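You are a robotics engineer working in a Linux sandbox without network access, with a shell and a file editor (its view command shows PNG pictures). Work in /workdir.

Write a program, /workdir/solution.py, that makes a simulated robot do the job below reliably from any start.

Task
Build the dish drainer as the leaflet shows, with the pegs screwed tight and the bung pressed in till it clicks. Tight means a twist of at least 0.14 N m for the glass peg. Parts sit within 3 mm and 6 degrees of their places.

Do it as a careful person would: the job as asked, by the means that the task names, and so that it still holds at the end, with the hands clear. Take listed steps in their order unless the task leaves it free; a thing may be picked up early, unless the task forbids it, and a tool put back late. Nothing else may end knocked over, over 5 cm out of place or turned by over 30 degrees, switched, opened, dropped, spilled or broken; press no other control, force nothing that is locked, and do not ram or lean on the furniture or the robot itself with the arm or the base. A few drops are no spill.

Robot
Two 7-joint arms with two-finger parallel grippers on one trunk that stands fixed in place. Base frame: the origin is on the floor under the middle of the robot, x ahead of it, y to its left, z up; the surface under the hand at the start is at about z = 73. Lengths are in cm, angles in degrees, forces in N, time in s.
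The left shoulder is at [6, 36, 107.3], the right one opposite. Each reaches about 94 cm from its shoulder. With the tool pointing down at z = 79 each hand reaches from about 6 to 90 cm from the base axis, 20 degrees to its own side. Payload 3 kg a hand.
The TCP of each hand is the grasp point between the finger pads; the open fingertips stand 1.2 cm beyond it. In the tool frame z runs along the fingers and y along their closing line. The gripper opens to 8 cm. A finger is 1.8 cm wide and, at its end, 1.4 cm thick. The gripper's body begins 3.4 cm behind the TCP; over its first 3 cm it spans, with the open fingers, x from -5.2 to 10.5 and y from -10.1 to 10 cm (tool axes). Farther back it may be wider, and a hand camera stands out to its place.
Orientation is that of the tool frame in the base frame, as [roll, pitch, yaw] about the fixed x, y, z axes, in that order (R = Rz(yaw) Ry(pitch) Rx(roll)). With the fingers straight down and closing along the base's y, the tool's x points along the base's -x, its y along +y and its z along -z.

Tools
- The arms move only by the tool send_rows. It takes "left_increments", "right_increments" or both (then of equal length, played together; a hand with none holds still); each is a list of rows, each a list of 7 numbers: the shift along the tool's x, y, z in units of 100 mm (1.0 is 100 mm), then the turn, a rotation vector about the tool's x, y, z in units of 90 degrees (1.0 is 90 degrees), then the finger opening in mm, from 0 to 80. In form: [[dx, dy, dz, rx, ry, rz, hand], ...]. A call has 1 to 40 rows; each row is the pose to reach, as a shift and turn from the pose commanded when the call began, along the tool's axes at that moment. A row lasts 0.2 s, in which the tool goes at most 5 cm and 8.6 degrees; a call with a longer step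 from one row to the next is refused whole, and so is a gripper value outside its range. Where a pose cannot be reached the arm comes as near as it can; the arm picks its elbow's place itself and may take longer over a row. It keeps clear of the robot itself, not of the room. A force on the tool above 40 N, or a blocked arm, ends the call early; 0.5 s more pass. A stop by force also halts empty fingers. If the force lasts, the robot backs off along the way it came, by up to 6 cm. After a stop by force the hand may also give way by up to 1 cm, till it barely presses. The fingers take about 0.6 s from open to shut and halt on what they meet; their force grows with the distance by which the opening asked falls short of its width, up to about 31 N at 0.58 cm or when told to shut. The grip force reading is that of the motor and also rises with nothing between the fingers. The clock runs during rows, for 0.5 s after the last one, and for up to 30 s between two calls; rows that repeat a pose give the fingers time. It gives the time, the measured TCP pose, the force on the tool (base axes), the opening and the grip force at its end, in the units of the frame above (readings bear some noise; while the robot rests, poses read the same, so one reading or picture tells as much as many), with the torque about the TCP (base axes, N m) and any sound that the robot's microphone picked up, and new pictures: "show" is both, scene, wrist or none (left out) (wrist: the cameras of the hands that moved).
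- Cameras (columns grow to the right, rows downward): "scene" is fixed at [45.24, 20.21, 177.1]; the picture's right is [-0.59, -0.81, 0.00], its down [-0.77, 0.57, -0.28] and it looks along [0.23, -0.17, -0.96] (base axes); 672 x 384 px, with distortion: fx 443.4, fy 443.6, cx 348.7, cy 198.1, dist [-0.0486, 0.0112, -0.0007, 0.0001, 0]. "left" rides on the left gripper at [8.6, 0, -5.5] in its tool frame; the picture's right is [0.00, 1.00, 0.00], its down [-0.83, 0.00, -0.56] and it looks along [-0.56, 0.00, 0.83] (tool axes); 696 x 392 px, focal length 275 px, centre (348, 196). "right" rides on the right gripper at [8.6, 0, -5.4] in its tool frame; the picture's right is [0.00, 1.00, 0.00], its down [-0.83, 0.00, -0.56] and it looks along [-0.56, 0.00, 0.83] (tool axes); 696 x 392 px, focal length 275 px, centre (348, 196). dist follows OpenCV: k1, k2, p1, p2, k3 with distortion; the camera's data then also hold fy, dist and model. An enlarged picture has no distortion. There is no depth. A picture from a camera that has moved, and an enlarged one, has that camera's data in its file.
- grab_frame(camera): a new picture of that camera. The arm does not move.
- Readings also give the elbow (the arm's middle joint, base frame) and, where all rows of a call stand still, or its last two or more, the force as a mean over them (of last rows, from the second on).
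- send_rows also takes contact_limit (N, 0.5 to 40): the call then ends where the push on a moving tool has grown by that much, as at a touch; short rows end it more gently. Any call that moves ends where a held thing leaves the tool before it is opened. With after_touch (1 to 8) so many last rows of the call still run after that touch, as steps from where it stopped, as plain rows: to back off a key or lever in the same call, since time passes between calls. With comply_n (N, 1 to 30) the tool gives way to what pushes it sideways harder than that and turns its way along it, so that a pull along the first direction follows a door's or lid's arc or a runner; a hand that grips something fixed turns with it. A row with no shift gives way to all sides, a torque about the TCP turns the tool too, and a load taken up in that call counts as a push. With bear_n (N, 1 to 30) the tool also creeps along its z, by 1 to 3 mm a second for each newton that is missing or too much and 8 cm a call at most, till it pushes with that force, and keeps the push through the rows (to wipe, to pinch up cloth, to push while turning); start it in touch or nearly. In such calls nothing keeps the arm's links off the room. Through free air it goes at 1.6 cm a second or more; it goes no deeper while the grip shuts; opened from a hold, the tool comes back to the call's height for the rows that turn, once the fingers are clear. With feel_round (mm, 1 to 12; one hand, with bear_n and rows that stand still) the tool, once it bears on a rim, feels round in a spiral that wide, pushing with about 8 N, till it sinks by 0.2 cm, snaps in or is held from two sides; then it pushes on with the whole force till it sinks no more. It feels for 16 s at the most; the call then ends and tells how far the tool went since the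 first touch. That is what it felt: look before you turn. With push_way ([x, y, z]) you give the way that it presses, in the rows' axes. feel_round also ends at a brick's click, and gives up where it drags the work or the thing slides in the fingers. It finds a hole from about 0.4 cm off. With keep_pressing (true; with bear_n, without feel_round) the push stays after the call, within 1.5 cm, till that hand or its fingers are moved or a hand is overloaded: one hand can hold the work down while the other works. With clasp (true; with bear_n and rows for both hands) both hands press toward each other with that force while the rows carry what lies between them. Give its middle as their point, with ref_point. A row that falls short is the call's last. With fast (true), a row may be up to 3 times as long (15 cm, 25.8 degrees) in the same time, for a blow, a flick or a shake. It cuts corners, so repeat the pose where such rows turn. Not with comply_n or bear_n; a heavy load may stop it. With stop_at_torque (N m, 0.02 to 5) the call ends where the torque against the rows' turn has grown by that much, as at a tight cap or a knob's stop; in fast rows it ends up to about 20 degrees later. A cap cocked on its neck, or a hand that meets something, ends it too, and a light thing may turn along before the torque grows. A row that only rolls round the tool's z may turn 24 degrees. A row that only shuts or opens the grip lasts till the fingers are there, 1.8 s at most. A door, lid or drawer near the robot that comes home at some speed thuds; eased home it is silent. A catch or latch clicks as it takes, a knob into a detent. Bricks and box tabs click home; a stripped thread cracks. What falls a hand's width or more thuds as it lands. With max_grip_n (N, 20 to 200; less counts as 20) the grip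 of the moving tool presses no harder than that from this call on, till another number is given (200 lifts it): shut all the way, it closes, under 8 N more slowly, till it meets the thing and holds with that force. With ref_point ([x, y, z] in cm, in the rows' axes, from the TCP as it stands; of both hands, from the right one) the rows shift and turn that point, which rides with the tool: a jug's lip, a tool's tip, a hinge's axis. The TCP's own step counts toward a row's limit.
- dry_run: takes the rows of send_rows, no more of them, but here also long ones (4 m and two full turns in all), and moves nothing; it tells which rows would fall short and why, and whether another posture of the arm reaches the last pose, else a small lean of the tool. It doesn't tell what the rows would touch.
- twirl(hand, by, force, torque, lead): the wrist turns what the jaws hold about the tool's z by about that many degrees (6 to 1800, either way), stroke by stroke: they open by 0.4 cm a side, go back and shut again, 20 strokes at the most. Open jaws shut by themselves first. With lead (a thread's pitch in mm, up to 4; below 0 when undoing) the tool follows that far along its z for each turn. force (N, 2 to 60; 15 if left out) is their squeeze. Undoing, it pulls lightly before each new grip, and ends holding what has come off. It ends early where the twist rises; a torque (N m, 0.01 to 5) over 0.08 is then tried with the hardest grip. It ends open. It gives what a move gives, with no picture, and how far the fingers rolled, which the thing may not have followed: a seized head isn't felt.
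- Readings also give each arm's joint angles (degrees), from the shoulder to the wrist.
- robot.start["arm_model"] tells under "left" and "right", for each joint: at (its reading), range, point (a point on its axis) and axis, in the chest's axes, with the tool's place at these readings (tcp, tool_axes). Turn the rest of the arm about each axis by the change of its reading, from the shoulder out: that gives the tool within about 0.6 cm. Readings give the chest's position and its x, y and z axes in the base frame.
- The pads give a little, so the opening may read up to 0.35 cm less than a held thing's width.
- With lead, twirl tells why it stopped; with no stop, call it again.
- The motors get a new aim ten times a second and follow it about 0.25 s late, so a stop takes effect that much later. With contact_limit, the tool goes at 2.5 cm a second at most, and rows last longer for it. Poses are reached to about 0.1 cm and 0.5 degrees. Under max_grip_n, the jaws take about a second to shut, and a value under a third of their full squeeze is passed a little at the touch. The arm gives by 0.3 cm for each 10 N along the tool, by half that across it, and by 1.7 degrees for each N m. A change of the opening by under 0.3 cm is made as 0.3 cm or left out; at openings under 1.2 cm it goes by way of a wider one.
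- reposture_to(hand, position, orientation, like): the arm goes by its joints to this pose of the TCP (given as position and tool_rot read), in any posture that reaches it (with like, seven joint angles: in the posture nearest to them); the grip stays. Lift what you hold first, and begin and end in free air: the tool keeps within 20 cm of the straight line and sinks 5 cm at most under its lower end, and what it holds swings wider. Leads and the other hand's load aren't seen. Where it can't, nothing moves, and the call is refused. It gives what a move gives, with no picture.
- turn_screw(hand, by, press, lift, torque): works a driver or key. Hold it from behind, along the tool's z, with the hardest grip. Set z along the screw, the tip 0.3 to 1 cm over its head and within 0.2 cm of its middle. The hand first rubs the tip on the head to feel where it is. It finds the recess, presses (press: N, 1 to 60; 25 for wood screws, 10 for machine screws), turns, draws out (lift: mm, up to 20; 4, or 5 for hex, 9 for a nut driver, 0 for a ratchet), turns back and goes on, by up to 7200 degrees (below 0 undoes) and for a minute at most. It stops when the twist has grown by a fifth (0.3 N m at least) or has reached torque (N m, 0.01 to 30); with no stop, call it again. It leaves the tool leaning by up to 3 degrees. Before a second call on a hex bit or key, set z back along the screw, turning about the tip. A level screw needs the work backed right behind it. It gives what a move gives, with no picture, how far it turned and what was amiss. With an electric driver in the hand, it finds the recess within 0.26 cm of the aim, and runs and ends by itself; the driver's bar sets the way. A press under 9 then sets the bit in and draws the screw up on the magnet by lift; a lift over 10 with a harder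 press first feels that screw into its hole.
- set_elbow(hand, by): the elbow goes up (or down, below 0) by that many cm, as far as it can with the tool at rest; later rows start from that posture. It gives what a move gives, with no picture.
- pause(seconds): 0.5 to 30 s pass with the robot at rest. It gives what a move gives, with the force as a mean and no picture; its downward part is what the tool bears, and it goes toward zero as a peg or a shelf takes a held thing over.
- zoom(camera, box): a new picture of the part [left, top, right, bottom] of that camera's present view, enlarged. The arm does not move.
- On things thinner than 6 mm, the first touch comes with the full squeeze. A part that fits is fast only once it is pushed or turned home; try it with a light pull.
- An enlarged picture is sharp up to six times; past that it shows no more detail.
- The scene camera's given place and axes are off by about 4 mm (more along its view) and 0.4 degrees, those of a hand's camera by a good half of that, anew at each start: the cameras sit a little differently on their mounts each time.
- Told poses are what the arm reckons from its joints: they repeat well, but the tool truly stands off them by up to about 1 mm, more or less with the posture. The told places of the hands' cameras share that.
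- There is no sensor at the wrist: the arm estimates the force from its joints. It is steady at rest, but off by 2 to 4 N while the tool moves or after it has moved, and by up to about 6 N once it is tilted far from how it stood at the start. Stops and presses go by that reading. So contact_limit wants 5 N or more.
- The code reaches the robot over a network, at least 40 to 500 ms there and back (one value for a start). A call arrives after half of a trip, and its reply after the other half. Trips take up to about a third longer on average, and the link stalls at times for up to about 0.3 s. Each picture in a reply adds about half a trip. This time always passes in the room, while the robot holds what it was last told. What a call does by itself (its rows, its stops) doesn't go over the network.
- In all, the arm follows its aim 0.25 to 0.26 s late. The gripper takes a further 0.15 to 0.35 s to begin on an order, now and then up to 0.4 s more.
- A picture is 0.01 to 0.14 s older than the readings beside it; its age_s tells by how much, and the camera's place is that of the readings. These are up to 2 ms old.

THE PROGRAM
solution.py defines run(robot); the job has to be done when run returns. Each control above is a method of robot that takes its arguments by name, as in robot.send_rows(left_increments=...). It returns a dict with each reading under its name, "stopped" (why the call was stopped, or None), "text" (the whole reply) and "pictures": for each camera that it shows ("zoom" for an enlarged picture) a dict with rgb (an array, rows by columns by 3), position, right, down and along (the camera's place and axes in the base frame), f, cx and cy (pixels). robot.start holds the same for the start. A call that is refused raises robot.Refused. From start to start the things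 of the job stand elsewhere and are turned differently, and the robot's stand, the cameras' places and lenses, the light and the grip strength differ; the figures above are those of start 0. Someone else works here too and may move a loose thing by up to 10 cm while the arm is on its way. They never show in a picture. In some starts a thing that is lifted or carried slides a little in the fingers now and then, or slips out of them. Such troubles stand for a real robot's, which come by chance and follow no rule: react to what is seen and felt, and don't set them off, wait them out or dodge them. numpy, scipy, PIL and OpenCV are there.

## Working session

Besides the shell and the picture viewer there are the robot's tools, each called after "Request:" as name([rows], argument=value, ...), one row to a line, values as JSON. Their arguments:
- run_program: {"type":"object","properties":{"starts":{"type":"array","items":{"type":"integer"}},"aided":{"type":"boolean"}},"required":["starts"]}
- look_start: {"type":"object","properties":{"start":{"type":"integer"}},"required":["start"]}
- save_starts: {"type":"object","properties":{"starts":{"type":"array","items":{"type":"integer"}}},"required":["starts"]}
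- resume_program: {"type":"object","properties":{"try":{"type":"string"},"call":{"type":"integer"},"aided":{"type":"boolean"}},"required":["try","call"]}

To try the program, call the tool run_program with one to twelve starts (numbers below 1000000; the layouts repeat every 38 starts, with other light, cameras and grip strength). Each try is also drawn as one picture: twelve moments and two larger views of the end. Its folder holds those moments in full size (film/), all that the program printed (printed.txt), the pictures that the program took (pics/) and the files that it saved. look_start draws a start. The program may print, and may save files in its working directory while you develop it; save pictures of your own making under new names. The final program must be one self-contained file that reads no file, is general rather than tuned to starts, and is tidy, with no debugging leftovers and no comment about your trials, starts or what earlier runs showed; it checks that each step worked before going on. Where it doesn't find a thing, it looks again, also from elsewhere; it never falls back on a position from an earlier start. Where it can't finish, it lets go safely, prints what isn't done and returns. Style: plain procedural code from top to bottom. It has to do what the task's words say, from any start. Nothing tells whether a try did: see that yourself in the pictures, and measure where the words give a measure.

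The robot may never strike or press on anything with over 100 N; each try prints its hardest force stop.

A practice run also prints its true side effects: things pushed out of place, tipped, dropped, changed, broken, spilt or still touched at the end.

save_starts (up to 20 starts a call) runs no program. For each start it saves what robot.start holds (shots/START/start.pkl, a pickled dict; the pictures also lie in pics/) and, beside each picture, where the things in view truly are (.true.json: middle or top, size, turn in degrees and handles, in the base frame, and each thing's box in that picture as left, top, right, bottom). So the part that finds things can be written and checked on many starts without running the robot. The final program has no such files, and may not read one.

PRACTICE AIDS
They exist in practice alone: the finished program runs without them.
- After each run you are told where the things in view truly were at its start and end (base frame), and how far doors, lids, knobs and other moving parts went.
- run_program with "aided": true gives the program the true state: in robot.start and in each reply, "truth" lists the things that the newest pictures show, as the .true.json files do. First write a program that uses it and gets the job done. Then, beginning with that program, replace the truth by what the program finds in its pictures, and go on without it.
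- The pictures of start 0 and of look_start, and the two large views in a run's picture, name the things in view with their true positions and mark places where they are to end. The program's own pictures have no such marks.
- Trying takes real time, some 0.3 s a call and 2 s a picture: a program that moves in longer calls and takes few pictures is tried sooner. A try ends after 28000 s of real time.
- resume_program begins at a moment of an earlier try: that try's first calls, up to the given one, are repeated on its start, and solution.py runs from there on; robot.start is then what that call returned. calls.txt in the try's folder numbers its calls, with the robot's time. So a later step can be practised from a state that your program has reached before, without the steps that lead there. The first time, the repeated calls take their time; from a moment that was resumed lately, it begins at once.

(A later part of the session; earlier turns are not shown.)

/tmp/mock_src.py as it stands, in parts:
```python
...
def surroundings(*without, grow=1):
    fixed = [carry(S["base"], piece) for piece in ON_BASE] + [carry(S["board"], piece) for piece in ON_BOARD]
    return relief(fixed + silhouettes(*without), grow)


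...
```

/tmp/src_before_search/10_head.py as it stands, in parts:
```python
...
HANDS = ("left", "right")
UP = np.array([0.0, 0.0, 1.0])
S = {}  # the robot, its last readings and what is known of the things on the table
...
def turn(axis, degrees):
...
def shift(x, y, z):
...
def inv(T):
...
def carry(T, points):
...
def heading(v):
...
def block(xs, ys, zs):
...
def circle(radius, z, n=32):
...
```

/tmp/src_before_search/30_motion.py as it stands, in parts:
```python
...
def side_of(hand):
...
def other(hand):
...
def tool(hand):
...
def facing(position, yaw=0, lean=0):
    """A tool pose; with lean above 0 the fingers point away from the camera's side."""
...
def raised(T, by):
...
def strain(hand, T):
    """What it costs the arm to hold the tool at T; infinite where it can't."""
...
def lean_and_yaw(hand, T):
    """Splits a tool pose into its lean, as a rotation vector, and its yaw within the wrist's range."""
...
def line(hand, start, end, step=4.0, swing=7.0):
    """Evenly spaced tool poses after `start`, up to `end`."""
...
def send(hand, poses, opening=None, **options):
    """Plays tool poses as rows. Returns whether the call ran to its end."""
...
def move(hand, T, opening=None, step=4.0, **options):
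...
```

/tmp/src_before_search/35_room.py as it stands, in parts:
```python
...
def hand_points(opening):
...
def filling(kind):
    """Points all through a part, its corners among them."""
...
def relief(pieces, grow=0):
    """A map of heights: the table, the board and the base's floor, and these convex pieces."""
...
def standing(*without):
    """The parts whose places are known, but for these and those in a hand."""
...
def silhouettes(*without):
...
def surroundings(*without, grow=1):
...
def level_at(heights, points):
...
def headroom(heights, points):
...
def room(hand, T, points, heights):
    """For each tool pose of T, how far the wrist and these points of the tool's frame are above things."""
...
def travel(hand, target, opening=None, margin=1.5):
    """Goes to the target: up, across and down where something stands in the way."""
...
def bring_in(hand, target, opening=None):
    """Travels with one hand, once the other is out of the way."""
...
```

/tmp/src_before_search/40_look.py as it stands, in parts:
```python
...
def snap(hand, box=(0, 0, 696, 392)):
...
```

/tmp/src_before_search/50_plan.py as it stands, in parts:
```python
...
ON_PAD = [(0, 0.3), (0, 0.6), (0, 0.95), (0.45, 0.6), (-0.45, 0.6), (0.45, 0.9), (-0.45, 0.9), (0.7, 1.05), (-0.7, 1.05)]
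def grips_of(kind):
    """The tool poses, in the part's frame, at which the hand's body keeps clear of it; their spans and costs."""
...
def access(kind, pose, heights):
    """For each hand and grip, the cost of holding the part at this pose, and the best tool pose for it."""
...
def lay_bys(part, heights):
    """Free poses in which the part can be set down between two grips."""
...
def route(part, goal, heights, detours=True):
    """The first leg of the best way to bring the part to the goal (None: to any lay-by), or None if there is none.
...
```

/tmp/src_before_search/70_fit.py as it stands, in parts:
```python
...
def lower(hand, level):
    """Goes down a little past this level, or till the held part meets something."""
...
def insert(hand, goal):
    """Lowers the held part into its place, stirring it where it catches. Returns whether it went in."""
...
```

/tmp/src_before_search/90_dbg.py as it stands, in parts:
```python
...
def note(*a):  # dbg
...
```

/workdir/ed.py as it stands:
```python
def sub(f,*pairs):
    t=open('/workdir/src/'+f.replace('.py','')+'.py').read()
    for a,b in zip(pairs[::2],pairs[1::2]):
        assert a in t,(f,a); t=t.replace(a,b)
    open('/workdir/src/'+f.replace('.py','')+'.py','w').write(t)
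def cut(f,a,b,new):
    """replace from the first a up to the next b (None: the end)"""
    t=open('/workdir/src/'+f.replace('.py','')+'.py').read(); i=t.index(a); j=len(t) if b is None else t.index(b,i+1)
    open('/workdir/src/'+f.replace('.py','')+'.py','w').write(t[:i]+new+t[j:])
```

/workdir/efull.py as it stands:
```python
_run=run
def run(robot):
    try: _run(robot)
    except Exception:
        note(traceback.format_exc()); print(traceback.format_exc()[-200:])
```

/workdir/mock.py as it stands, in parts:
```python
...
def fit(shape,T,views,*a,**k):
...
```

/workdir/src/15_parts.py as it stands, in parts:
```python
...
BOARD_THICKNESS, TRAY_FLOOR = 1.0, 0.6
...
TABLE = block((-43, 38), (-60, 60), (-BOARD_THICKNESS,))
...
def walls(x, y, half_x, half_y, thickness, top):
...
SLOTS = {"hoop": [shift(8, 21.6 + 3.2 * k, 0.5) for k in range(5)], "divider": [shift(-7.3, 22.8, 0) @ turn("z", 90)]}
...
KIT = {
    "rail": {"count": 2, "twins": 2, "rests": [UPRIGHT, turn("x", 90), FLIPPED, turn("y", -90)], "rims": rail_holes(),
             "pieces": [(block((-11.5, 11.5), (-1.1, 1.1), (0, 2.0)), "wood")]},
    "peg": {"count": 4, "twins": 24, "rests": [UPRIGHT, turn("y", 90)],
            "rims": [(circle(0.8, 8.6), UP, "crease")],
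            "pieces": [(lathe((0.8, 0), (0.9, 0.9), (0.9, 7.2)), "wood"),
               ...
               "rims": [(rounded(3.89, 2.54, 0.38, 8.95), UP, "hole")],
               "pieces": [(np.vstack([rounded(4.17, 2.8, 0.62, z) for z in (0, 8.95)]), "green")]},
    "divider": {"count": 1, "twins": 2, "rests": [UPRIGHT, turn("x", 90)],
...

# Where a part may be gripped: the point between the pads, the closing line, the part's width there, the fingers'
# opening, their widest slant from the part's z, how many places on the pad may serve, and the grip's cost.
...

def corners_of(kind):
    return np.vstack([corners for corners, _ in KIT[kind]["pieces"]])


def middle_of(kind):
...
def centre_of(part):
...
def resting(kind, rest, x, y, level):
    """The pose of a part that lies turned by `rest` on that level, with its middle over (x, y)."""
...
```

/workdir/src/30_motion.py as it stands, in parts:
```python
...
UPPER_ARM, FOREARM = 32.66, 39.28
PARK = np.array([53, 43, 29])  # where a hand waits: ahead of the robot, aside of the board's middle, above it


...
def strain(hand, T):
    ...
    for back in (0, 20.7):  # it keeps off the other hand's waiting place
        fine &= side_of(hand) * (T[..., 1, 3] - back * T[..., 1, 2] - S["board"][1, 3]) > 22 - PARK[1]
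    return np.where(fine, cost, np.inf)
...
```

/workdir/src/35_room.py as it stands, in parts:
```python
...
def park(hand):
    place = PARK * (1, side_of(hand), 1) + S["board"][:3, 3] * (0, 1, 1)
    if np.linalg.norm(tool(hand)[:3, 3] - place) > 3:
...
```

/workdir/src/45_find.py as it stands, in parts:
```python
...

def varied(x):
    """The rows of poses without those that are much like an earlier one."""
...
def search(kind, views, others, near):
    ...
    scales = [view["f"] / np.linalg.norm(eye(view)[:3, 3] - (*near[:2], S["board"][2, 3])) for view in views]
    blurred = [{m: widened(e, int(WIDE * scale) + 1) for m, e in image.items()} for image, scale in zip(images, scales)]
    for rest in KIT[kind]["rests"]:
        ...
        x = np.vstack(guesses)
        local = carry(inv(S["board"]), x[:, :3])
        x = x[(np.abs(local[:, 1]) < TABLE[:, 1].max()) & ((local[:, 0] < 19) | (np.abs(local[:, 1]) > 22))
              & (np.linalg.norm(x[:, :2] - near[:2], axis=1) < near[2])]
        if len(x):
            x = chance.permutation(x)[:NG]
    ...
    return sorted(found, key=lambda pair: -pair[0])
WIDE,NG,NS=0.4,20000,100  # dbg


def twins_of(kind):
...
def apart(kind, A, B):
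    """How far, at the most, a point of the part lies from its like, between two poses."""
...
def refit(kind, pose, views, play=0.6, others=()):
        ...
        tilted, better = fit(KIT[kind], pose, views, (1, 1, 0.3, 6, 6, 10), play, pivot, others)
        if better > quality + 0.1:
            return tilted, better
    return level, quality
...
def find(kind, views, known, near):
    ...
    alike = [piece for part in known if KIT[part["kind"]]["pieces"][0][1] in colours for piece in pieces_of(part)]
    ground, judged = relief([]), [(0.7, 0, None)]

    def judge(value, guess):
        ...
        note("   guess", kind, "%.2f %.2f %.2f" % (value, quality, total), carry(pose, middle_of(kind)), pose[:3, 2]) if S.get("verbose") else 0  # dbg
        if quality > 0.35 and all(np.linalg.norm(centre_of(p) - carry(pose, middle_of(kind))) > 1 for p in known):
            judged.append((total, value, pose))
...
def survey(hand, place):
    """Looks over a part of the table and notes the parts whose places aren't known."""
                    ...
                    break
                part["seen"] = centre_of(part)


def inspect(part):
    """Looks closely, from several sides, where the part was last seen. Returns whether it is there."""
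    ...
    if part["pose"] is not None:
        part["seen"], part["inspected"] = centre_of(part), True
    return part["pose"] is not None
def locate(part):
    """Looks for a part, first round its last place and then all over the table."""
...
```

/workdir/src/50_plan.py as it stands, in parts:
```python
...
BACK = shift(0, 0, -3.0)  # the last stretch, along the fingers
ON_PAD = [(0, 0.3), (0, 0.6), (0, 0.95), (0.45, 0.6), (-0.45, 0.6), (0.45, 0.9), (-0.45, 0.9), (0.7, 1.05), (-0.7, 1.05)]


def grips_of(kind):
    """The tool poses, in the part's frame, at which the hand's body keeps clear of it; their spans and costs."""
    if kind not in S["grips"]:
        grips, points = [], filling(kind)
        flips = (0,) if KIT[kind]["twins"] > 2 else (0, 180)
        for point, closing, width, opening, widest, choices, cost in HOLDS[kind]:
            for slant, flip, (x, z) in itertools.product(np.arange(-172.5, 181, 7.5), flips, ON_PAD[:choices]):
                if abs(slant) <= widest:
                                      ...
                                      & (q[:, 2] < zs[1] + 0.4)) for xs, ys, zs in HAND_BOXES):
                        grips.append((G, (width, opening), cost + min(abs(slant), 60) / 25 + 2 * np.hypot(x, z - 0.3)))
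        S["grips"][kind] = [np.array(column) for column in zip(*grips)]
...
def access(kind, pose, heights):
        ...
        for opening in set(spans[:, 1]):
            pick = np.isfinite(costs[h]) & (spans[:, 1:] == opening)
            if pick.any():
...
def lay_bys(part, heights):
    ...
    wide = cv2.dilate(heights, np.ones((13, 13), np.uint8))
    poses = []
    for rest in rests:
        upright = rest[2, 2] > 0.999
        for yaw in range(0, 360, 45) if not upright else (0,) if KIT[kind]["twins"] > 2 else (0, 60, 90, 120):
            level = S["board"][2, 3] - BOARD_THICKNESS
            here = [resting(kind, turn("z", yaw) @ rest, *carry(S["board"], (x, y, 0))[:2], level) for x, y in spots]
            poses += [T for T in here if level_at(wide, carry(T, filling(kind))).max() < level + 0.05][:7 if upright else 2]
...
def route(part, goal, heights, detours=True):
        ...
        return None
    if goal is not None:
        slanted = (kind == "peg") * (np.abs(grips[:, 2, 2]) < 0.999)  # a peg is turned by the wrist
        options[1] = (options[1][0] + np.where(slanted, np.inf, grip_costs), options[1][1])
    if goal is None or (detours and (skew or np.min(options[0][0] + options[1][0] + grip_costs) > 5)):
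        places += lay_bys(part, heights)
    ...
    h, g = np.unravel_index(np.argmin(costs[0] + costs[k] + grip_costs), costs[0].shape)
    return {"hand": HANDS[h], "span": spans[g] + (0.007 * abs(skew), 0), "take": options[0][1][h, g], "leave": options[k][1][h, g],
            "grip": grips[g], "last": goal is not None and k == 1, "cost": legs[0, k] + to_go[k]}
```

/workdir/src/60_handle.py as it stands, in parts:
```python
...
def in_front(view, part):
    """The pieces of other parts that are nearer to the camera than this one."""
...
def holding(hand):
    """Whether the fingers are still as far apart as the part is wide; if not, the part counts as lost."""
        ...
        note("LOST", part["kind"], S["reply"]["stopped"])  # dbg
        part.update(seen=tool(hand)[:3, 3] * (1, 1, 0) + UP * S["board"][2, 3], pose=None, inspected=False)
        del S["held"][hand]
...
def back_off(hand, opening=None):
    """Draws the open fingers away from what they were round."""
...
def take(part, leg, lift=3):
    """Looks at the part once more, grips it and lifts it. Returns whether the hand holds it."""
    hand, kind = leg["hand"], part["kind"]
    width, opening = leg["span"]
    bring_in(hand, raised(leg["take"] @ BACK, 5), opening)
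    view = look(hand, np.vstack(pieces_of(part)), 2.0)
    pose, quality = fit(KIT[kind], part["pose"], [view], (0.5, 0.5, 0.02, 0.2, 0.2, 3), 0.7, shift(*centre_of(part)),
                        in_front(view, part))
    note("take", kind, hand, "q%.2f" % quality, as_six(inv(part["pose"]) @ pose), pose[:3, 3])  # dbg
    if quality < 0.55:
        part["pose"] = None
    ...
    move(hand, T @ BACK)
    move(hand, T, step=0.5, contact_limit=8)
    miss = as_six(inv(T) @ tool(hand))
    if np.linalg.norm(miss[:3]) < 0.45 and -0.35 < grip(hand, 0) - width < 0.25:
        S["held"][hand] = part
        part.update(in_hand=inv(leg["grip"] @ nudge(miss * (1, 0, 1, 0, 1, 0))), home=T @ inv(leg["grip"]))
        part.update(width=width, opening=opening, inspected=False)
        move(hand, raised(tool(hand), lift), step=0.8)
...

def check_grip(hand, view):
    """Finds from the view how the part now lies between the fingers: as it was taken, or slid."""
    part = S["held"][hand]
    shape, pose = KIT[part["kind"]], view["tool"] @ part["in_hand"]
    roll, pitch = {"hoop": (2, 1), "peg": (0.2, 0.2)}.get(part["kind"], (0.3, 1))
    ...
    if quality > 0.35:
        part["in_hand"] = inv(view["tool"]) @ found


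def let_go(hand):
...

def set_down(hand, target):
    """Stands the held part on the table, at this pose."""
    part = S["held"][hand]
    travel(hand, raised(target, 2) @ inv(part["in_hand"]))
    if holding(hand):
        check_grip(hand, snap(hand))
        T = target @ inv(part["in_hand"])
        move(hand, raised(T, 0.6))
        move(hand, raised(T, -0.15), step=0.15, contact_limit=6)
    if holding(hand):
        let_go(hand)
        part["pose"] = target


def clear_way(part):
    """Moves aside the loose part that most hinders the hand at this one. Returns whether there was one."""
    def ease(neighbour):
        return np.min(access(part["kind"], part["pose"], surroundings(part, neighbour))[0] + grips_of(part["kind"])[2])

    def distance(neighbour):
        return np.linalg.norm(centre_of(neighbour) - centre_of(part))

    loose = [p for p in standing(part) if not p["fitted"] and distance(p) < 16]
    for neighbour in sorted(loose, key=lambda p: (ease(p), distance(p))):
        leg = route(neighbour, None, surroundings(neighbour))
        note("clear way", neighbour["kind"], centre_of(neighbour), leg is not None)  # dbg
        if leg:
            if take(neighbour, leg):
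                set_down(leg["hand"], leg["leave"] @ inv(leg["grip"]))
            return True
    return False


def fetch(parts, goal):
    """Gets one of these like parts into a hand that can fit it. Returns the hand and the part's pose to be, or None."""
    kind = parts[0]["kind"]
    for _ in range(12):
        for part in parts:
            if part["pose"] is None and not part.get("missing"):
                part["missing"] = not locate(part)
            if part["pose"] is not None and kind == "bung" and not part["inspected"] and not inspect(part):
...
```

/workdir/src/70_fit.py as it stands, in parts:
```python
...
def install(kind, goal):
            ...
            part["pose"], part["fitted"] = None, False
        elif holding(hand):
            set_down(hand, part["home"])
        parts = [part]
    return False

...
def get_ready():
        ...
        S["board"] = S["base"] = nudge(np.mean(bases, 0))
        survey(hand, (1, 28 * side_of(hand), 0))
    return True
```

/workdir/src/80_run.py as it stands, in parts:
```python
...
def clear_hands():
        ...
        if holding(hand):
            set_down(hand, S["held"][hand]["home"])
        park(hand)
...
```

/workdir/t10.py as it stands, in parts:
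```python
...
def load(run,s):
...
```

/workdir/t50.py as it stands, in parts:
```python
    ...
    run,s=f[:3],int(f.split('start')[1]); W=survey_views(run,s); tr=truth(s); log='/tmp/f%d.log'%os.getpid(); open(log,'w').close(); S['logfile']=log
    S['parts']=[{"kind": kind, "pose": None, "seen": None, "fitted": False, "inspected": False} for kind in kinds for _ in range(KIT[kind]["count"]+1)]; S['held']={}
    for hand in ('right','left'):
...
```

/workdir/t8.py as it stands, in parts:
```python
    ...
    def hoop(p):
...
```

```bash
cd /workdir
python3 - <<'E'
import sys; sys.path.insert(0,'/workdir')
from ed import *
cut('15_parts','# Where a part may be gripped','def corners_of','''# places on a finger's pad, as x and z in the tool's frame; with TIP the fingertips go down till they touch
PAD = [(0, 0.3), (0, 0.6), (0, 0.95), (0.45, 0.6), (-0.45, 0.6), (0.45, 0.9), (-0.45, 0.9), (0.7, 1.05), (-0.7, 1.05)]
TIP = [(0, 1.1)]

# Where a part may be gripped: the point between the pads, the closing line, the part's width there, the fingers'
# opening, their widest slant from the part's z, the places on the pad that may serve, and the grip's cost.
HOLDS = {
    "rail": ([((s, 0, 1.2), "y", 2.2, 3.6, 38, PAD[:2], (s / 3.5) ** 2) for s in np.arange(-9, 9.1, 1.5)]
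             + [((s, 0, 1.0), closing, width, width + 1.4, 180, PAD[:3], 6 + s / 2)
                for s in (0, 10) for closing, width in (("y", 2.2), ("z", 2.0))]),
    "peg": [((0, 0, z), "y", 1.8, 3.2, 90, PAD[:3], cost) for z, cost in ((7.2, 0), (4.3, 4), (1.8, 6))],
    "hoop": ([((s, 0, 8.23), "y", 0.57, opening, 38, PAD[:1], s ** 2 / 2 + cost)
              for s in (-2, -1, 0, 1, 2) for opening, cost in ((2.0, 0), (1.3, 2))]
             + [((s, 0, 8.23), closing, 0.57, 2.0, 38, TIP, 3 + abs(s) / 2) for s in (-2.5, 0, 2.5) for closing in "yz"]
             + [((s, 0, z), "x", 0.57, 2.0, 90, TIP, 7) for s in (-5.5, 5.5) for z in (1.5, 5.2)]),
    "bung": [((0, 0, 1.4), "y", 2.4, 3.6, 180, PAD[:7], 0), ((0, 0, 1.4), "y", 2.4, 3.0, 135, PAD, 4),
             ((0, 0, 1.1), "z", 2.2, 3.4, 0, PAD[:3], 1)],
    "holder": ([((s, 0, 8.1), "y", 5.6, 7.2, 90, PAD[:2], abs(s) / 2) for s in (-3, -1.5, 0, 1.5, 3)]
               + [((s, 0, 0.9), "y", 5.6, 7.2, 180, PAD[:1], 3) for s in (-3, 0, 3)]
               + [((s, y, 8.1), "x", 0.3, 2.0, 53, PAD[:1], 4) for s in (-4.06, 4.06) for y in (-1.0, 1.0)]),
    "divider": ([((0, 0, 9.9), "x", 4.9, 6.3, 90, PAD[:7], 0)]
                + [((s, 0, 9.8), "y", 0.4, 2.0, 53, PAD[:2], 4 + abs(s) / 2) for s in (-1.5, 0, 1.5)]
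                + [((0, 0, z), "x", 4.9, 6.3, 90, TIP, 3 + abs(z - 5.2) / 2) for z in (1.2, 5.2, 9.2)]),
}


''')
cut('50_plan','ON_PAD = ','\n\ndef grips_of','')
sub('50_plan','widest, choices, cost in','widest, on_pad, cost in','flips, ON_PAD[:choices])','flips, on_pad)',
'''grips.append((G, (width, opening), cost + min(abs(slant), 60) / 25 + 2 * np.hypot(x, z - 0.3)))''',
'''span = (width, opening, 0.35 * (on_pad is TIP))
                        grips.append((G, span, cost + min(abs(slant), 60) / 25 + 2 * np.hypot(x, z - 0.3)))''',
'''keeps clear of it; their spans and costs."""''','''keeps clear of it; their spans and costs.

    A span is the part's width, the fingers' opening, and how much deeper they go if nothing stops them."""''',
'spans[:, 1:] == opening','spans[:, 1:2] == opening',
'''    if goal is not None:
        slanted = (kind == "peg") * (np.abs(grips[:, 2, 2]) < 0.999)  # a peg is turned by the wrist
        options[1] = (options[1][0] + np.where(slanted, np.inf, grip_costs), options[1][1])
''','''    if goal is not None:  # a peg is turned by the wrist, a hoop is set in by its bar
        unfit = {"peg": np.abs(grips[:, 2, 2]) < 0.999,
                 "hoop": (np.abs(grips[:, 1, 1]) < 0.999) & (goal[2, 2] > 0.7)}.get(kind, False)
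        options[1] = (options[1][0] + np.where(unfit, np.inf, grip_costs), options[1][1])
''',
'''    return {"hand": HANDS[h], "span": spans[g] + (0.007 * abs(skew), 0), "take": options[0][1][h, g], "leave": options[k][1][h, g],
            "grip": grips[g], "last": goal is not None and k == 1, "cost": legs[0, k] + to_go[k]}''',
'''    return {"hand": HANDS[h], "grip": grips[g], "span": spans[g] + (0.007 * abs(skew), 0, 0),
            "take": options[0][1][h, g], "leave": options[k][1][h, g],
            "last": goal is not None and k == 1, "cost": legs[0, k] + to_go[k]}''',
'''    poses = []
    for rest in rests:
''','''    poses = []
    if kind == "divider" and abs(part["pose"][2, 2]) < 0.7:  # with its top over the board's edge it can be taken aslant
        flat = [S["board"] @ resting(kind, turn("y", -90) @ turn("z", 90), -11.6, y, 0) for y in (-20, -27, 30, 35)]
        return [T for T in flat if headroom(heights, carry(T, filling(kind))) > -0.05]
    for rest in rests:
''')
sub('30_motion','PARK = np.array([53, 43, 29])  # where a hand waits: ahead of the robot, aside of the board\'s middle, above it',
'''# where a hand waits: ahead of the robot, aside of the board's middle, above it
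PARK = {"left": np.array([53, 48, 29]), "right": np.array([53, -43, 29])}''',
'''        fine &= side_of(hand) * (T[..., 1, 3] - back * T[..., 1, 2] - S["board"][1, 3]) > 22 - PARK[1]''',
'''        fine &= side_of(hand) * (T[..., 1, 3] - back * T[..., 1, 2] - S["board"][1, 3] - PARK[other(hand)][1]) > 22''')
sub('35_room','PARK * (1, side_of(hand), 1) +','PARK[hand] +')

sub('45_find','WIDE,NG,NS=0.4,20000,100  # dbg\n','','int(WIDE * scale)','int(0.4 * scale)','[:NG]','[:20000]','[:NS]','[:100]',
'''        local = carry(inv(S["board"]), x[:, :3])
        x = x[(np.abs(local[:, 1]) < TABLE[:, 1].max()) & ((local[:, 0] < 19) | (np.abs(local[:, 1]) > 22))
              & (np.linalg.norm(x[:, :2] - near[:2], axis=1) < near[2])]
''','''        x = x[on_table(x[:, :3]) & (np.linalg.norm(x[:, :2] - near[:2], axis=1) < near[2])]
''','''def varied(x):''','''def on_table(points):
    """Whether these points lie low over the table, and not on the leaflet."""
    x, y, z = carry(inv(S["board"]), points).T
    return (np.abs(y) < TABLE[:, 1].max()) & ((x < 19) | (np.abs(y) > 22)) & (z < 12)


def varied(x):''','[(0.7, 0, None)]','[(0.9, 0, None)]',
'''        if quality > 0.35 and all(np.linalg.norm(centre_of(p) - carry(pose, middle_of(kind))) > 1 for p in known):''',
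'''        centre = carry(pose, middle_of(kind))
        if quality > 0.35 and on_table(centre) and all(np.linalg.norm(centre_of(p) - centre) > 1 for p in known):''',
'''                part["seen"] = centre_of(part)
''','''                part["seen"], part["sure"] = centre_of(part), False
''','part["seen"], part["inspected"] = centre_of(part), True','part["seen"], part["sure"] = centre_of(part), True',
'''        if better > quality + 0.1:
            return tilted, better''','''        if better > quality + 0.1:
            return tilted, better''')
sub('70_fit','''"fitted": False, "inspected": False}''','''"fitted": False, "sure": False}''',
'''        survey(hand, (1, 28 * side_of(hand), 0))
''','''        survey(hand, (1, 28 * side_of(hand), 0))
    for part in S["parts"]:
        part["sure"] = part["kind"] != "bung"
''','''        check_grip(hand, view)
        hiding''','''        if not check_grip(hand, view):
            return None
        hiding''',
'''        elif holding(hand):
            set_down(hand, part["home"])
        parts = [part]
''','''        elif holding(hand):
            put_back(hand)
''')
sub('80_run','''            set_down(hand, S["held"][hand]["home"])''','''            put_back(hand)''')
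sub('60_handle',''', pose=None, inspected=False)''',''', pose=None)''',
'''    width, opening = leg["span"]''','''    width, opening, deeper = leg["span"]''',
'''    pose, quality = fit(KIT[kind], part["pose"], [view], (0.5, 0.5, 0.02, 0.2, 0.2, 3), 0.7, shift(*centre_of(part)),
                        in_front(view, part))
''','''    pivot = shift(*centre_of(part)) @ turn("z", heading(part["pose"][:3, 0]))
    spread = (0.5, 0.5, 0.02, 1.0 if kind == "hoop" else 0.2, 0.2, 3)
    pose, quality = fit(KIT[kind], part["pose"], [view], spread, 0.7, pivot, in_front(view, part))
''','if quality < 0.55:','if quality < 0.5:',
'''    move(hand, T, step=0.5, contact_limit=8)
''','''    move(hand, T @ shift(0, 0, deeper), step=0.3 if deeper else 0.5, contact_limit=8)
    if deeper:
        ease(hand)
''','''    if np.linalg.norm(miss[:3]) < 0.45 and''','''    if np.linalg.norm(miss[:3] - (0, 0, deeper / 2)) < 0.45 and''',
'''opening=opening, inspected=False)''','''opening=opening)''',
'''as it was taken, or slid."""''','''as it was taken, or slid.

    Returns whether it shows that clearly enough to be fitted."""''',
'''        part["in_hand"] = inv(view["tool"]) @ found
''','''        part["in_hand"] = inv(view["tool"]) @ found
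    return quality > (0.2 if part["kind"] == "bung" else 0.4)
''')
cut('60_handle','def set_down','def clear_way','''def set_down(hand, target):
    """Stands the held part on the table, at this pose."""
    part = S["held"][hand]
    travel(hand, raised(target, 3) @ inv(part["in_hand"]))
    if holding(hand):
        part["sure"] = check_grip(hand, snap(hand)) and part["kind"] != "bung"
        T = target @ inv(part["in_hand"])
        if move(hand, raised(T, 0.6), step=0.5, contact_limit=8):
            move(hand, raised(T, -0.15), step=0.15, contact_limit=6)
    if holding(hand):
        let_go(hand)
        part["pose"] = target


def put_back(hand):
    """Sets the held part down on a free spot of the table if the hand reaches one, else where it came from."""
    part, heights = S["held"][hand], surroundings()
    places = [T @ twin for T in lay_bys(part, heights) for twin in twins_of(part["kind"])]
    tools = np.array([T @ inv(part["in_hand"]) for T in places + [part["home"]]])
    costs = strain(hand, tools) + 20 * (1 + tools[:, 2, 2])
    costs[room(hand, tools, hand_points(part["opening"]), heights) < 0.1] = np.inf
    costs[-1] = 20
    set_down(hand, tools[np.argmin(costs)] @ part["in_hand"])


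def drag(part):
    """Lays the fingertips on a part that is hemmed in and draws it to where it can be gripped, if there is a way."""
    kind, heights, options = part["kind"], surroundings(part), []
    points = carry(part["pose"], filling(kind))
    crest = points[points[:, 2] > points[:, 2].max() - 0.25]
    top = crest[np.argmin(np.linalg.norm(crest - crest.mean(0), axis=1))] + 1.2 * UP
    tools = np.array([facing(top, yaw, lean) for yaw in range(-180, 180, 15) for lean in (0, -20, 20)])
    bare = surroundings(part, grow=0)
    for way in circle(3.0, 0, 12):
        before, after = headroom(bare, points), min(headroom(bare, points + share * way) for share in (0.5, 1))
        if after > min(before, 0) - 0.2:
            ease_after = np.min(access(kind, shift(*way) @ part["pose"], heights)[0])
            for hand in HANDS:
                free = np.minimum(*[room(hand, T, hand_points(0), heights) for T in (tools, shift(*way) @ tools)])
                costs = strain(hand, tools) + 30 * (1 + tools[:, 2, 2]) + np.where(free < 0.2, np.inf, 0)
                options.append((ease_after + costs.min(), hand, tools[costs.argmin()], way))
    cost, hand, T, way = min(options, key=lambda option: option[0], default=(np.inf,) * 4)
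    note("drag", kind, cost, hand, way)  # dbg
    if cost < np.inf:
        T = shift(*-0.2 * way) @ T
        bring_in(hand, raised(T, 4), 0.0)
        move(hand, raised(T, 0.8))
        lower(hand, T[2, 3] - 0.3)
        send(hand, line(hand, tool(hand), shift(*way) @ tool(hand), 0.25), bear_n=5)
        back_off(hand)
        part.update(seen=centre_of(part) + way / 2, sure=False)
    return cost < np.inf


def bring(part, pose):
    """Fetches the part and sets it down at this pose. Returns whether it was let go there."""
    got = fetch([part], pose)
    if got:
        set_down(*got)
    return bool(got) and part["pose"] is not None


def hang_up(hoop):
    """Lays the bar of a fallen hoop across the holder's rim, where it swings upright. Returns whether that was done."""
    holder = next(part for part in S["parts"] if part["kind"] == "holder")
    heights = surroundings(holder, grow=45)
    spots = [S["board"] @ shift(-25, y, -BOARD_THICKNESS) @ turn("z", 90) for y in (0, 12, -12, 24)]
    spot = min(spots, key=lambda T: round(float(level_at(heights, T[:3, 3]))))
    rim = spot @ shift(0, 0, 9.25) @ turn("z", 90)
    flat = [rim @ turn("x", tilt) @ shift(0, 0, -8.23) for tilt in (90, -90)]
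    legs = [route(hoop, T, surroundings(hoop)) for T in flat]
    if not any(legs):
        return False
    if holder["pose"] is None or apart("holder", holder["pose"], spot) > 0.5:
        if not bring(holder, spot):
            return False
    if bring(hoop, flat[np.argmin([leg["cost"] if leg else np.inf for leg in legs])]):
        hoop.update(seen=carry(rim, (0, 0, -4)), sure=False)
    return True


''')
cut('60_handle','def fetch',None,'''def over_base(part):
    x, y, _ = carry(inv(S["base"]), centre_of(part))
    return abs(x) < 12 and abs(y) < 20


def fetch(parts, goal):
    """Gets one of these like parts into a hand that can fit it. Returns the hand and the part's pose to be, or None."""
    kind, missing = parts[0]["kind"], set()
    for _ in range(14):
        for k, part in enumerate(parts):
            if part["pose"] is not None and not part["sure"]:
                inspect(part)
            if part["pose"] is None and k not in missing and not locate(part):
                missing.add(k)
        loose = [part for part in parts if part["pose"] is not None]
        if not loose:
            return None
        direct = [route(part, goal, surroundings(part), False) for part in loose]
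        costs = [(leg["cost"] if leg else 99) - 200 * over_base(part) for part, leg in zip(loose, direct)]
        for part in [loose[k] for k in np.argsort(costs, kind="stable")]:
            leg = route(part, goal, surroundings(part))
            if leg or over_base(part):
                break
        if leg:
            note("leg", kind, leg["hand"], "%.1f" % leg["cost"], leg["last"], lean_and_yaw(leg["hand"], leg["take"]), lean_and_yaw(leg["hand"], leg["leave"]))  # dbg
        if not leg:
            fallen = kind == "hoop" and part["pose"][2, 2] < 0.7 < goal[2, 2]
            if not (fallen and hang_up(part) or clear_way(part) or drag(part)):
                return None
        elif take(part, leg):
            if leg["last"]:
                return leg["hand"], leg["leave"] @ inv(leg["grip"])
            set_down(leg["hand"], leg["leave"] @ inv(leg["grip"]))
    return None
''')
E
sed -i 's/"inspected": False/"sure": False/' t36.py t50.py; cat t13.py t41.py; cat mock.py
```

```text
from t10 import *
def scene(s):
    r=R(); r.start=pickle.load(open(f'shots/{s}/start.pkl','rb')); wake(r); S['logfile']='-'
    tr=truth(s); pg=[t['centre'] for t in tr if 'peg' in t['name']]; B=np.array([min(c[0] for c in pg)+10.5,pg[0][1]+33.5,74]); S['board']=S['base']=shift(*B)
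    P=[('peg',shift(*B+(-10.5+5.8*k,-33.5,0))) for k in range(4)]+[('hoop',shift(*B+(8,21.6+3.2*k,.4))) for k in range(5)]+[('divider',shift(*B+(-7.3,22.8,0))@turn('z',90))]
    for t in tr:
        for k in ('rail','bung','holder'):
            if k in t['name']:
                tilt=t['tilt'] if t['tilt']>80 else 0
                rest=turn('z',t['yaw']+(90 if k=='holder' else 0))@turn('x' if k=='rail' else 'y',180 if tilt>150 else 90 if tilt else 0)
                P.append((k,shift(*t['centre'])@rest@shift(*-middle_of(k))))
    S['parts']=[{'kind':k,'pose':T} for k,T in P]
def goals():
    B=S['base']
    return [('rail',B@shift(x,3.5,1.6)@turn('z',90)) for x in (5.5,-5.5)]+[('peg',B@shift(x,y,3.6)) for x in (5.5,-5.5) for y in STUD_Y]+[('hoop',B@shift(0,3.5+y,2.1)) for y in HOOP_HOLES]+[('bung',B@shift(*DRAIN[:2],.8)),('holder',B@shift(*FRAME,.8)),('divider',B@shift(*FRAME,1.1)@turn('z',90))]
def desc(T): return 'y%.0f/%.0f'%(heading(-T[:3,0]),angle(-UP,T[:3,2]))
if __name__=='__main__':
  for s in map(int,sys.argv[1:]):
    scene(s); t0=time.time(); out=[]
    for kind,goal in goals():
        ps=[p for p in S['parts'] if p['kind']==kind and not p.get('done')]
        if not ps: continue
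        p=min(ps,key=lambda p:(p['pose'][1,3]*(-1 if kind=='rail' else 1)+p['pose'][0,3]*.01)); o=kind[:3]+':'
        for k in range(5):
            leg=route(p,goal,surroundings(p))
            if leg is None:
                o+='NONE'
                if kind=='rail':
                    leg=route(p,goal,surroundings(*[q for q in S['parts'] if q['kind']=='peg'],p)); o+='(ok w/o pegs)' if leg else ''
                break
            G=leg['grip']; o+='%s[%.1f %s>%s s%.1f] '%(leg['hand'][0],leg['cost'],desc(leg['take']),desc(leg['leave']),carry(G,(0,0,.3))[0])
            if leg['last']: break
            p['pose']=leg['leave']@inv(G)
        p['pose']=goal; p['done']=1; out.append(o)
    print(s,S['base'][:2,3],'%.0fs'%(time.time()-t0),'; '.join(out))
from t13 import *
scene(19)
cp=pickle.load(open('runs/016_start19/cp_s10.pkl','rb'))
for k in ('parts','base','board'): S[k]=cp[k]
p=[p for p in S['parts'] if p['kind']=='bung'][0]
goal=S['base']@steps()[11][1]
for k in range(5):
    t0=time.time(); leg=route(p,goal,surroundings(p))
    print(leg['hand'],leg['cost'],leg['span'],lean_and_yaw(leg['hand'],leg['take']),lean_and_yaw(leg['hand'],leg['leave']),time.time()-t0)
    if leg['last']: break
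    p['pose']=levelled('bung',leg['leave']@inv(leg['grip'])); print(p['pose'][:3,2])
"""smoke test of the control flow: python3 mock.py START [extra.py]; vision is stubbed by the truth"""
import sys,os,build,json,pickle,time
s=int(sys.argv[1]); G={}
src=build.source()+('\n'+open(sys.argv[2]).read() if len(sys.argv)>2 else '')
open('/tmp/mock_src.py','w').write(src)
exec(compile(src,'/tmp/mock_src.py','exec'),G); globals().update(G)
import t13
t13.scene(s); TRUE=[dict(p) for p in t13.S['parts']]; B=t13.S['base'].copy()
start=pickle.load(open(f'/workdir/shots/{s}/start.pkl','rb'))
os.makedirs('/tmp/mock',exist_ok=True); os.chdir('/tmp/mock'); open('log.txt','w')
class Robot:
    class Refused(Exception): pass
    def __init__(s):
        s.start=start; s.r=dict(start); s.t=0; s.T={}; s.w={h:8. for h in HANDS}; s.held={}; s.mount={}
        for h in HANDS:
            T=shift(*start[h+'_position']); T[:3,:3]=Rotation.from_euler('xyz',start[h+'_tool_rot'],degrees=True).as_matrix(); s.T[h]=T
            s.mount[h]=inv(T)@camera_pose(start['pictures'][h])
    def reply(s,stopped=None,**k):
        r=dict(s.r,time_s=round(s.t,1),stopped=stopped,text=s.__dict__.pop('text',''),**k)
        for h in HANDS:
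            r[h+'_position']=list(s.T[h][:3,3]); r[h+'_tool_rot']=list(Rotation.from_matrix(s.T[h][:3,:3]).as_euler('xyz',degrees=True)); r[h+'_width']=s.w[h]
        return r
    def send_rows(s,left_increments=None,right_increments=None,**o):
        stopped=None
        for h,rows in (('left',left_increments),('right',right_increments)):
            if not rows: continue
            json.dumps([rows,o]); assert 1<=len(rows)<=40; A=s.T[h]; k=3 if o.get('fast') else 1
            for row in rows:
                T=A@nudge(np.array(row[:6])*(10,10,10,90,90,90)); d=as_six(inv(s.T[h])@T)
                assert np.linalg.norm(d[:3])<=5*k and (np.linalg.norm(d[3:])<=8.6*k or (abs(d[5])<=24 and np.hypot(d[3],d[4])<.01)),('step',d)
                assert 0<=row[6]<=80
                s.T[h]=T; s.t+=.2
                if not np.isfinite(G['strain'](h,T)) and 'base' in G['S']: G['note']('MOCK: strained',h,T[:3,3])
            w=rows[-1][6]/10
            if h in s.held:
                p,I,pw=s.held[h]; p['pose']=s.T[h]@I
                if w>pw:
                    del s.held[h]
                    if p['kind']=='bung': p['pose']=levelled('bung',p['pose'])
                else: w=pw
            elif w<.1:
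                for p in TRUE:
                    q=carry(inv(s.T[h])@p['pose'],np.vstack([filling(p['kind'])]*1)); q=q[(abs(q[:,0])<1.3)&(abs(q[:,2]-.3)<1.2)&(abs(q[:,1])<s.w[h]/2)]
                    if len(q):
                        pw=min((x[2] for x in HOLDS[p['kind']]),key=lambda x:abs(x-2*abs(q[:,1]).max()-.05)); s.held[h]=(p,inv(s.T[h])@p['pose'],pw); w=pw; break
            s.w[h]=w
        s.t+=.7
        if o.get('contact_limit')==27: s.text='heard: snap'
        if 'stop_at_torque' in o: stopped='torque'
        return s.reply(stopped)
    def zoom(s,camera,box):
        assert all(isinstance(b,int) for b in box) and 0<=box[0]<box[2]<=696 and 0<=box[1]<box[3]<=392,box
        C=s.T[camera]@s.mount[camera]; k=696/(box[2]-box[0]); s.t+=.3
        return s.reply(pictures={'zoom':{'rgb':np.full((392,696,3),120,np.uint8),'position':C[:3,3],'right':C[:3,0],'down':C[:3,1],'along':C[:3,2],'f':275*k,'cx':(348-box[0])*k,'cy':(196-box[1])*k}})
    def twirl(s,**k): s.t+=50; s.w[k['hand']]=2.6; s.held.pop(k['hand'],0); return s.reply('torque asked')
    def set_elbow(s,**k): return s.reply()
    def pause(s,seconds): s.t+=seconds; return s.reply()
real_fit=G['fit']
def fit(shape,T,views,*a,**k):
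    real_fit(shape,T,views,*a,**k); return T,.95
def find(kind,views,known=(),near=None):
    for p in TRUE:
        c=centre_of(p)
        if p['kind']==kind and (near is None or np.linalg.norm(c[:2]-near[:2])<near[2]) and not any(q['kind']==kind and np.linalg.norm(centre_of(q)-c)<1 for q in known) and not any(p is v[0] for v in R.held.values()): return p['pose'].copy()
G.update(fit=fit,find=find,find_base=lambda *a:(G['S']['base'] if G['S']['mapped'] else B).copy(),calibrate=lambda *a:(B.copy(),.99),draw=lambda *a:0)
R=Robot(); t0=time.time(); G['run'](R)
print('sim %.0f s, calls %d, cpu %.0f s'%(R.t,G['S']['calls'],time.time()-t0), 'strained rows:',open('log.txt').read().count('MOCK'))
```

```bash
cd /workdir && python3 - <<'E'
import sys; sys.path.insert(0,'/workdir')
from ed import *
sub('60_handle','''    def ease(neighbour):
        return np.min(access(part["kind"], part["pose"], surroundings(part, neighbour))[0] + grips_of(part["kind"])[2])
''','''    def effort(*gone):
        return np.min(access(part["kind"], part["pose"], surroundings(part, *gone))[0] + grips_of(part["kind"])[2])
''','''    loose = [p for p in standing(part) if not p["fitted"] and distance(p) < 16]
    for neighbour in sorted(loose, key=lambda p: (ease(p), distance(p))):
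''','''    loose = [p for p in standing(part) if not p["fitted"] and p["kind"] not in SLOTS and distance(p) < 16]
    if effort() < np.inf or effort(*loose) == np.inf:
        return False
    for neighbour in sorted(loose, key=lambda p: (effort(p), distance(p))):
''','ease_after','effort','for y in (0, 12, -12, 24)]','for y in (0, 12, -12)]',
'''def over_base(part):
    x, y, _ = carry(inv(S["base"]), centre_of(part))
    return abs(x) < 12 and abs(y) < 20
''','''def in_the_way(part):
    """Whether the part lies on the base or in front of it."""
    x, y, _ = carry(inv(S["base"]), centre_of(part))
    return x < 12 and abs(y) < 19
''','over_base(','in_the_way(')
sub('../mock','''start=pickle.load(''','''if os.environ.get('FALL'):
    H=[p for p in TRUE if p['kind']=='hoop']; D=[p for p in TRUE if p['kind']=='divider'][0]
    H[0]['pose']=B@resting('hoop',turn('z',30)@turn('x',90),-19,26,-1); D['pose']=B@resting('divider',turn('z',70)@turn('x',90),-2.5,28,0)
start=pickle.load(''','''                    if p['kind']=='bung': p''','''                    if p['kind']=='hoop' and abs(p['pose'][2,2])<.5:
                        p['pose']=shift(*carry(p['pose'],(0,0,8.23)))@turn('z',heading(p['pose'][:3,0]))@shift(0,0,-8.23); G['note']('MOCK hang',p['pose'][:3,3])
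                    if p['kind']=='bung': p''')
E
grep -n "def ease\|ease(" src/*.py | head; FALL=1 python3 mock.py 3 efull.py; grep -E "leg |STEP|MOCK|clear|drag|Trace|Error" /tmp/mock/log.txt | sed -E 's/ +/ /g' | cut -c1-150
```

```text
src/30_motion.py:117:def ease(hand):
src/30_motion.py:126:    ease(hand)
src/60_handle.py:49:        ease(hand)
src/70_fit.py:90:    ease(hand)
The dish drainer is built.
sim 733 s, calls 383, cpu 41 s strained rows: 1
35.6 #37 leg rail right 10.4 True [ 69.08 -12.7 75.49 0. 15. -0. 180. ] [72. 10.42 77.09 15. -0. 0. 90. ]
64.9 #54 STEP 0 rail
64.9 #54 leg rail right 23.3 False [ 77.62 -18.5 75.94 0. 7.5 -0. 0. ] [43.56 25.27 74.94 -6.5 3.75 0. 60. ]
84.2 #66 leg rail right 5.8 True [38.5 16.5 74.8 0. -0. 0. 60. ] [61. 12. 77.4 0. -0. 0. 90. ]
106.6 #81 STEP 1 rail
106.6 #81 leg peg right 4.0 True [ 67.6 -25. 81.5 0. -0. 0. 15. ] [72. 1.7 85.5 0. -0. 0. 30. ]
174.1 #95 STEP 2 peg
174.1 #95 leg peg right 8.5 False [ 56.04 -24.99 81.5 -1.94 7.24 0. 15. ] [46.53 -7.48 80.5 -3.75 6.5 0. 30. ]
190.6 #107 leg peg left 4.0 True [ 46.5 -7.5 80.5 -0. -0. 0. -45. ] [ 72. 22.3 85.5 -0. -0. 0. -15. ]
260.9 #123 STEP 3 peg
260.9 #123 leg peg right 4.1 True [ 73.4 -25. 81.5 0. -0. 0. 15. ] [61. 1.7 85.5 0. -0. 0. 30. ]
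330.1 #138 STEP 4 peg
330.1 #138 leg peg right 8.5 False [ 61.84 -24.99 81.5 -1.94 7.24 0. 15. ] [46.53 -7.48 80.5 -3.75 6.5 0. 30. ]
346.6 #150 leg peg left 4.0 True [ 46.5 -7.5 80.5 -0. -0. 0. -45. ] [ 61. 22.3 85.5 -0. -0. 0. -15. ]
416.7 #166 STEP 5 peg
416.7 #166 leg hoop left 4.2 True [74.5 36.5 82.93 0. -0. 0. 0. ] [66.5 5.6 84.73 0. -0. 0. 0. ]
441.7 #184 STEP 6 hoop
441.7 #184 leg hoop left 4.2 True [74.5 39.7 82.93 -0. -0. 0. -0. ] [66.5 8.8 84.73 -0. -0. 0. -0. ]
467.3 #202 STEP 7 hoop
467.3 #202 leg hoop left 4.2 True [74.5 42.9 82.93 0. -0. 0. 0. ] [66.5 12. 84.73 0. -0. 0. 0. ]
492.9 #220 STEP 8 hoop
492.9 #220 leg hoop left 5.2 True [74.5 33.3 82.93 -0. -0. 0. -0. ] [66.5 15.2 84.73 -0. -0. 0. 0. ]
517.1 #238 STEP 9 hoop
517.1 #238 leg holder left 6.4 True [ 61.9 41.6 82.43 -0. -0. 0. -89. ] [ 41.5 8.5 81.4 -0. 0. 0. -90. ]
535.0 #250 leg hoop right 19.5 True [47.32 29.81 74.39 -0. -0. 0. 30. ] [39. 8.5 83.35 -0. -0. 0. -0. ]
554.8 #263 MOCK hang [41.5 8.5 73.87]
568.1 #275 clear way holder [41.5 8.5 77.47] True
588.5 #289 leg hoop left 5.5 True [41.54 8.5 82.4 0. 7.5 -0. -0. ] [66.54 18.4 84.73 0. 7.5 -0. -0. ]
616.7 #309 STEP 10 hoop
626.2 #316 leg bung right 9.3 True [ 77.4 -23.6 76.35 -0. -0. 0. -29. ] [ 60.7 -3.7 77.12 -0. -0. 0. -60. ]
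648.9 #331 STEP 11 bung
648.9 #331 leg holder right 5.1 True [38.5 16.5 81.4 0. -0. 0. 60. ] [69.32 -3.48 83. 0. -0. 0. -0. ]
674.8 #348 STEP 12 holder
674.8 #348 leg divider left 35.1 False [ 64. 36.5 75.3 -0. 0. 0. -20. ] [ 54.9 -11.5 75.3 0. 0. -0. -180. ]
700.8 #363 leg divider left 20.0 True [ 49.78 -11.5 74.62 0. -45. 0. -180. ] [ 68.9 -3.48 85.32 -0. -45. 0. -0. ]
728.1 #379 STEP 13 divider
```

```bash
cd /workdir && python3 - <<'E'
import sys; sys.path.insert(0,'/workdir')
from ed import *
sub('15_parts','''for z in (0, 8.95)]), "green")]},''','''for z in (0, 8.95)]), "green")],
               "shell": walls(0, 0, 4.17, 2.8, 0.5, 8.95) + [block((-4, 4), (-2.6, 2.6), (0, 0.4))]},''')
sub('35_room','''    return relief(fixed + silhouettes(*without), grow)''','''    loose = [carry(part["pose"], piece) for part in standing(*without)
             for piece in KIT[part["kind"]].get("shell") or [corners for corners, _ in KIT[part["kind"]]["pieces"]]]
    return relief(fixed + loose, grow)''')
sub('15_parts','''[((s, 0, 8.23), closing, 0.57, 2.0, 38, TIP, 3 + abs(s) / 2) for s in (-2.5, 0, 2.5) for closing in "yz"]''','''[((s, 0, 8.23), "z", 0.57, 2.0, 38, TIP, 1 + abs(s)) for s in (-2.5, 0, 2.5)]''')
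E
FALL=1 python3 mock.py 3 efull.py; grep -E "leg |STEP|MOCK|clear|drag|Trace|Error" /tmp/mock/log.txt | sed -E 's/ +/ /g' | cut -c1-150 | tail -14; python3 t13.py 15 12 | sed 's/.*; bun/bun/'
```

```text
The dish drainer is built.
sim 710 s, calls 369, cpu 32 s strained rows: 1
492.9 #220 leg hoop left 5.2 True [74.5 33.3 82.93 -0. -0. 0. -0. ] [66.5 15.2 84.73 -0. -0. 0. 0. ]
517.1 #238 STEP 9 hoop
517.1 #238 leg holder left 6.4 True [ 61.9 41.6 82.43 -0. -0. 0. -89. ] [ 41.5 8.5 81.4 -0. 0. 0. -90. ]
535.0 #250 leg hoop right 18.0 True [47.32 29.81 74.39 -0. -0. 0. 30. ] [39. 8.5 83.35 -0. -0. 0. -0. ]
554.8 #263 MOCK hang [41.5 8.5 73.87]
568.1 #275 leg hoop left 5.5 True [41.54 8.5 82.4 0. 7.5 -0. -0. ] [66.54 18.4 84.73 0. 7.5 -0. -0. ]
593.1 #295 STEP 10 hoop
602.6 #302 leg bung right 9.3 True [ 77.4 -23.6 76.35 -0. -0. 0. -29. ] [ 60.7 -3.7 77.12 -0. -0. 0. -60. ]
625.3 #317 STEP 11 bung
625.3 #317 leg holder right 5.4 True [41.5 8.5 81.4 0. -0. 0. 90. ] [69.32 -3.48 83. 0. -0. 0. -0. ]
652.4 #334 STEP 12 holder
652.4 #334 leg divider left 35.1 False [ 64. 36.5 75.3 -0. 0. 0. -20. ] [ 54.9 -11.5 75.3 0. 0. -0. -180. ]
678.4 #349 leg divider left 20.0 True [ 49.78 -11.5 74.62 0. -45. 0. -180. ] [ 68.9 -3.48 85.32 -0. -45. 0. -0. ]
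705.7 #365 STEP 13 divider
bun:r[23.7 y-89/0>y45/0 s-0.0] r[17.4 y135/53>y135/38 s-0.2] ; hol:l[9.4 y-69/0>y-0/0 s0.0] r[4.6 y-0/0>y-0/0 s0.0] ; div:r[8.2 y-0/15>y-0/15 s0.0] 
bun:r[13.1 y-14/23>y135/23 s-0.1] ; hol:l[8.3 y-18/23>y180/23 s0.0] ; div:l[9.5 y-0/15>y180/15 s0.0] 
```

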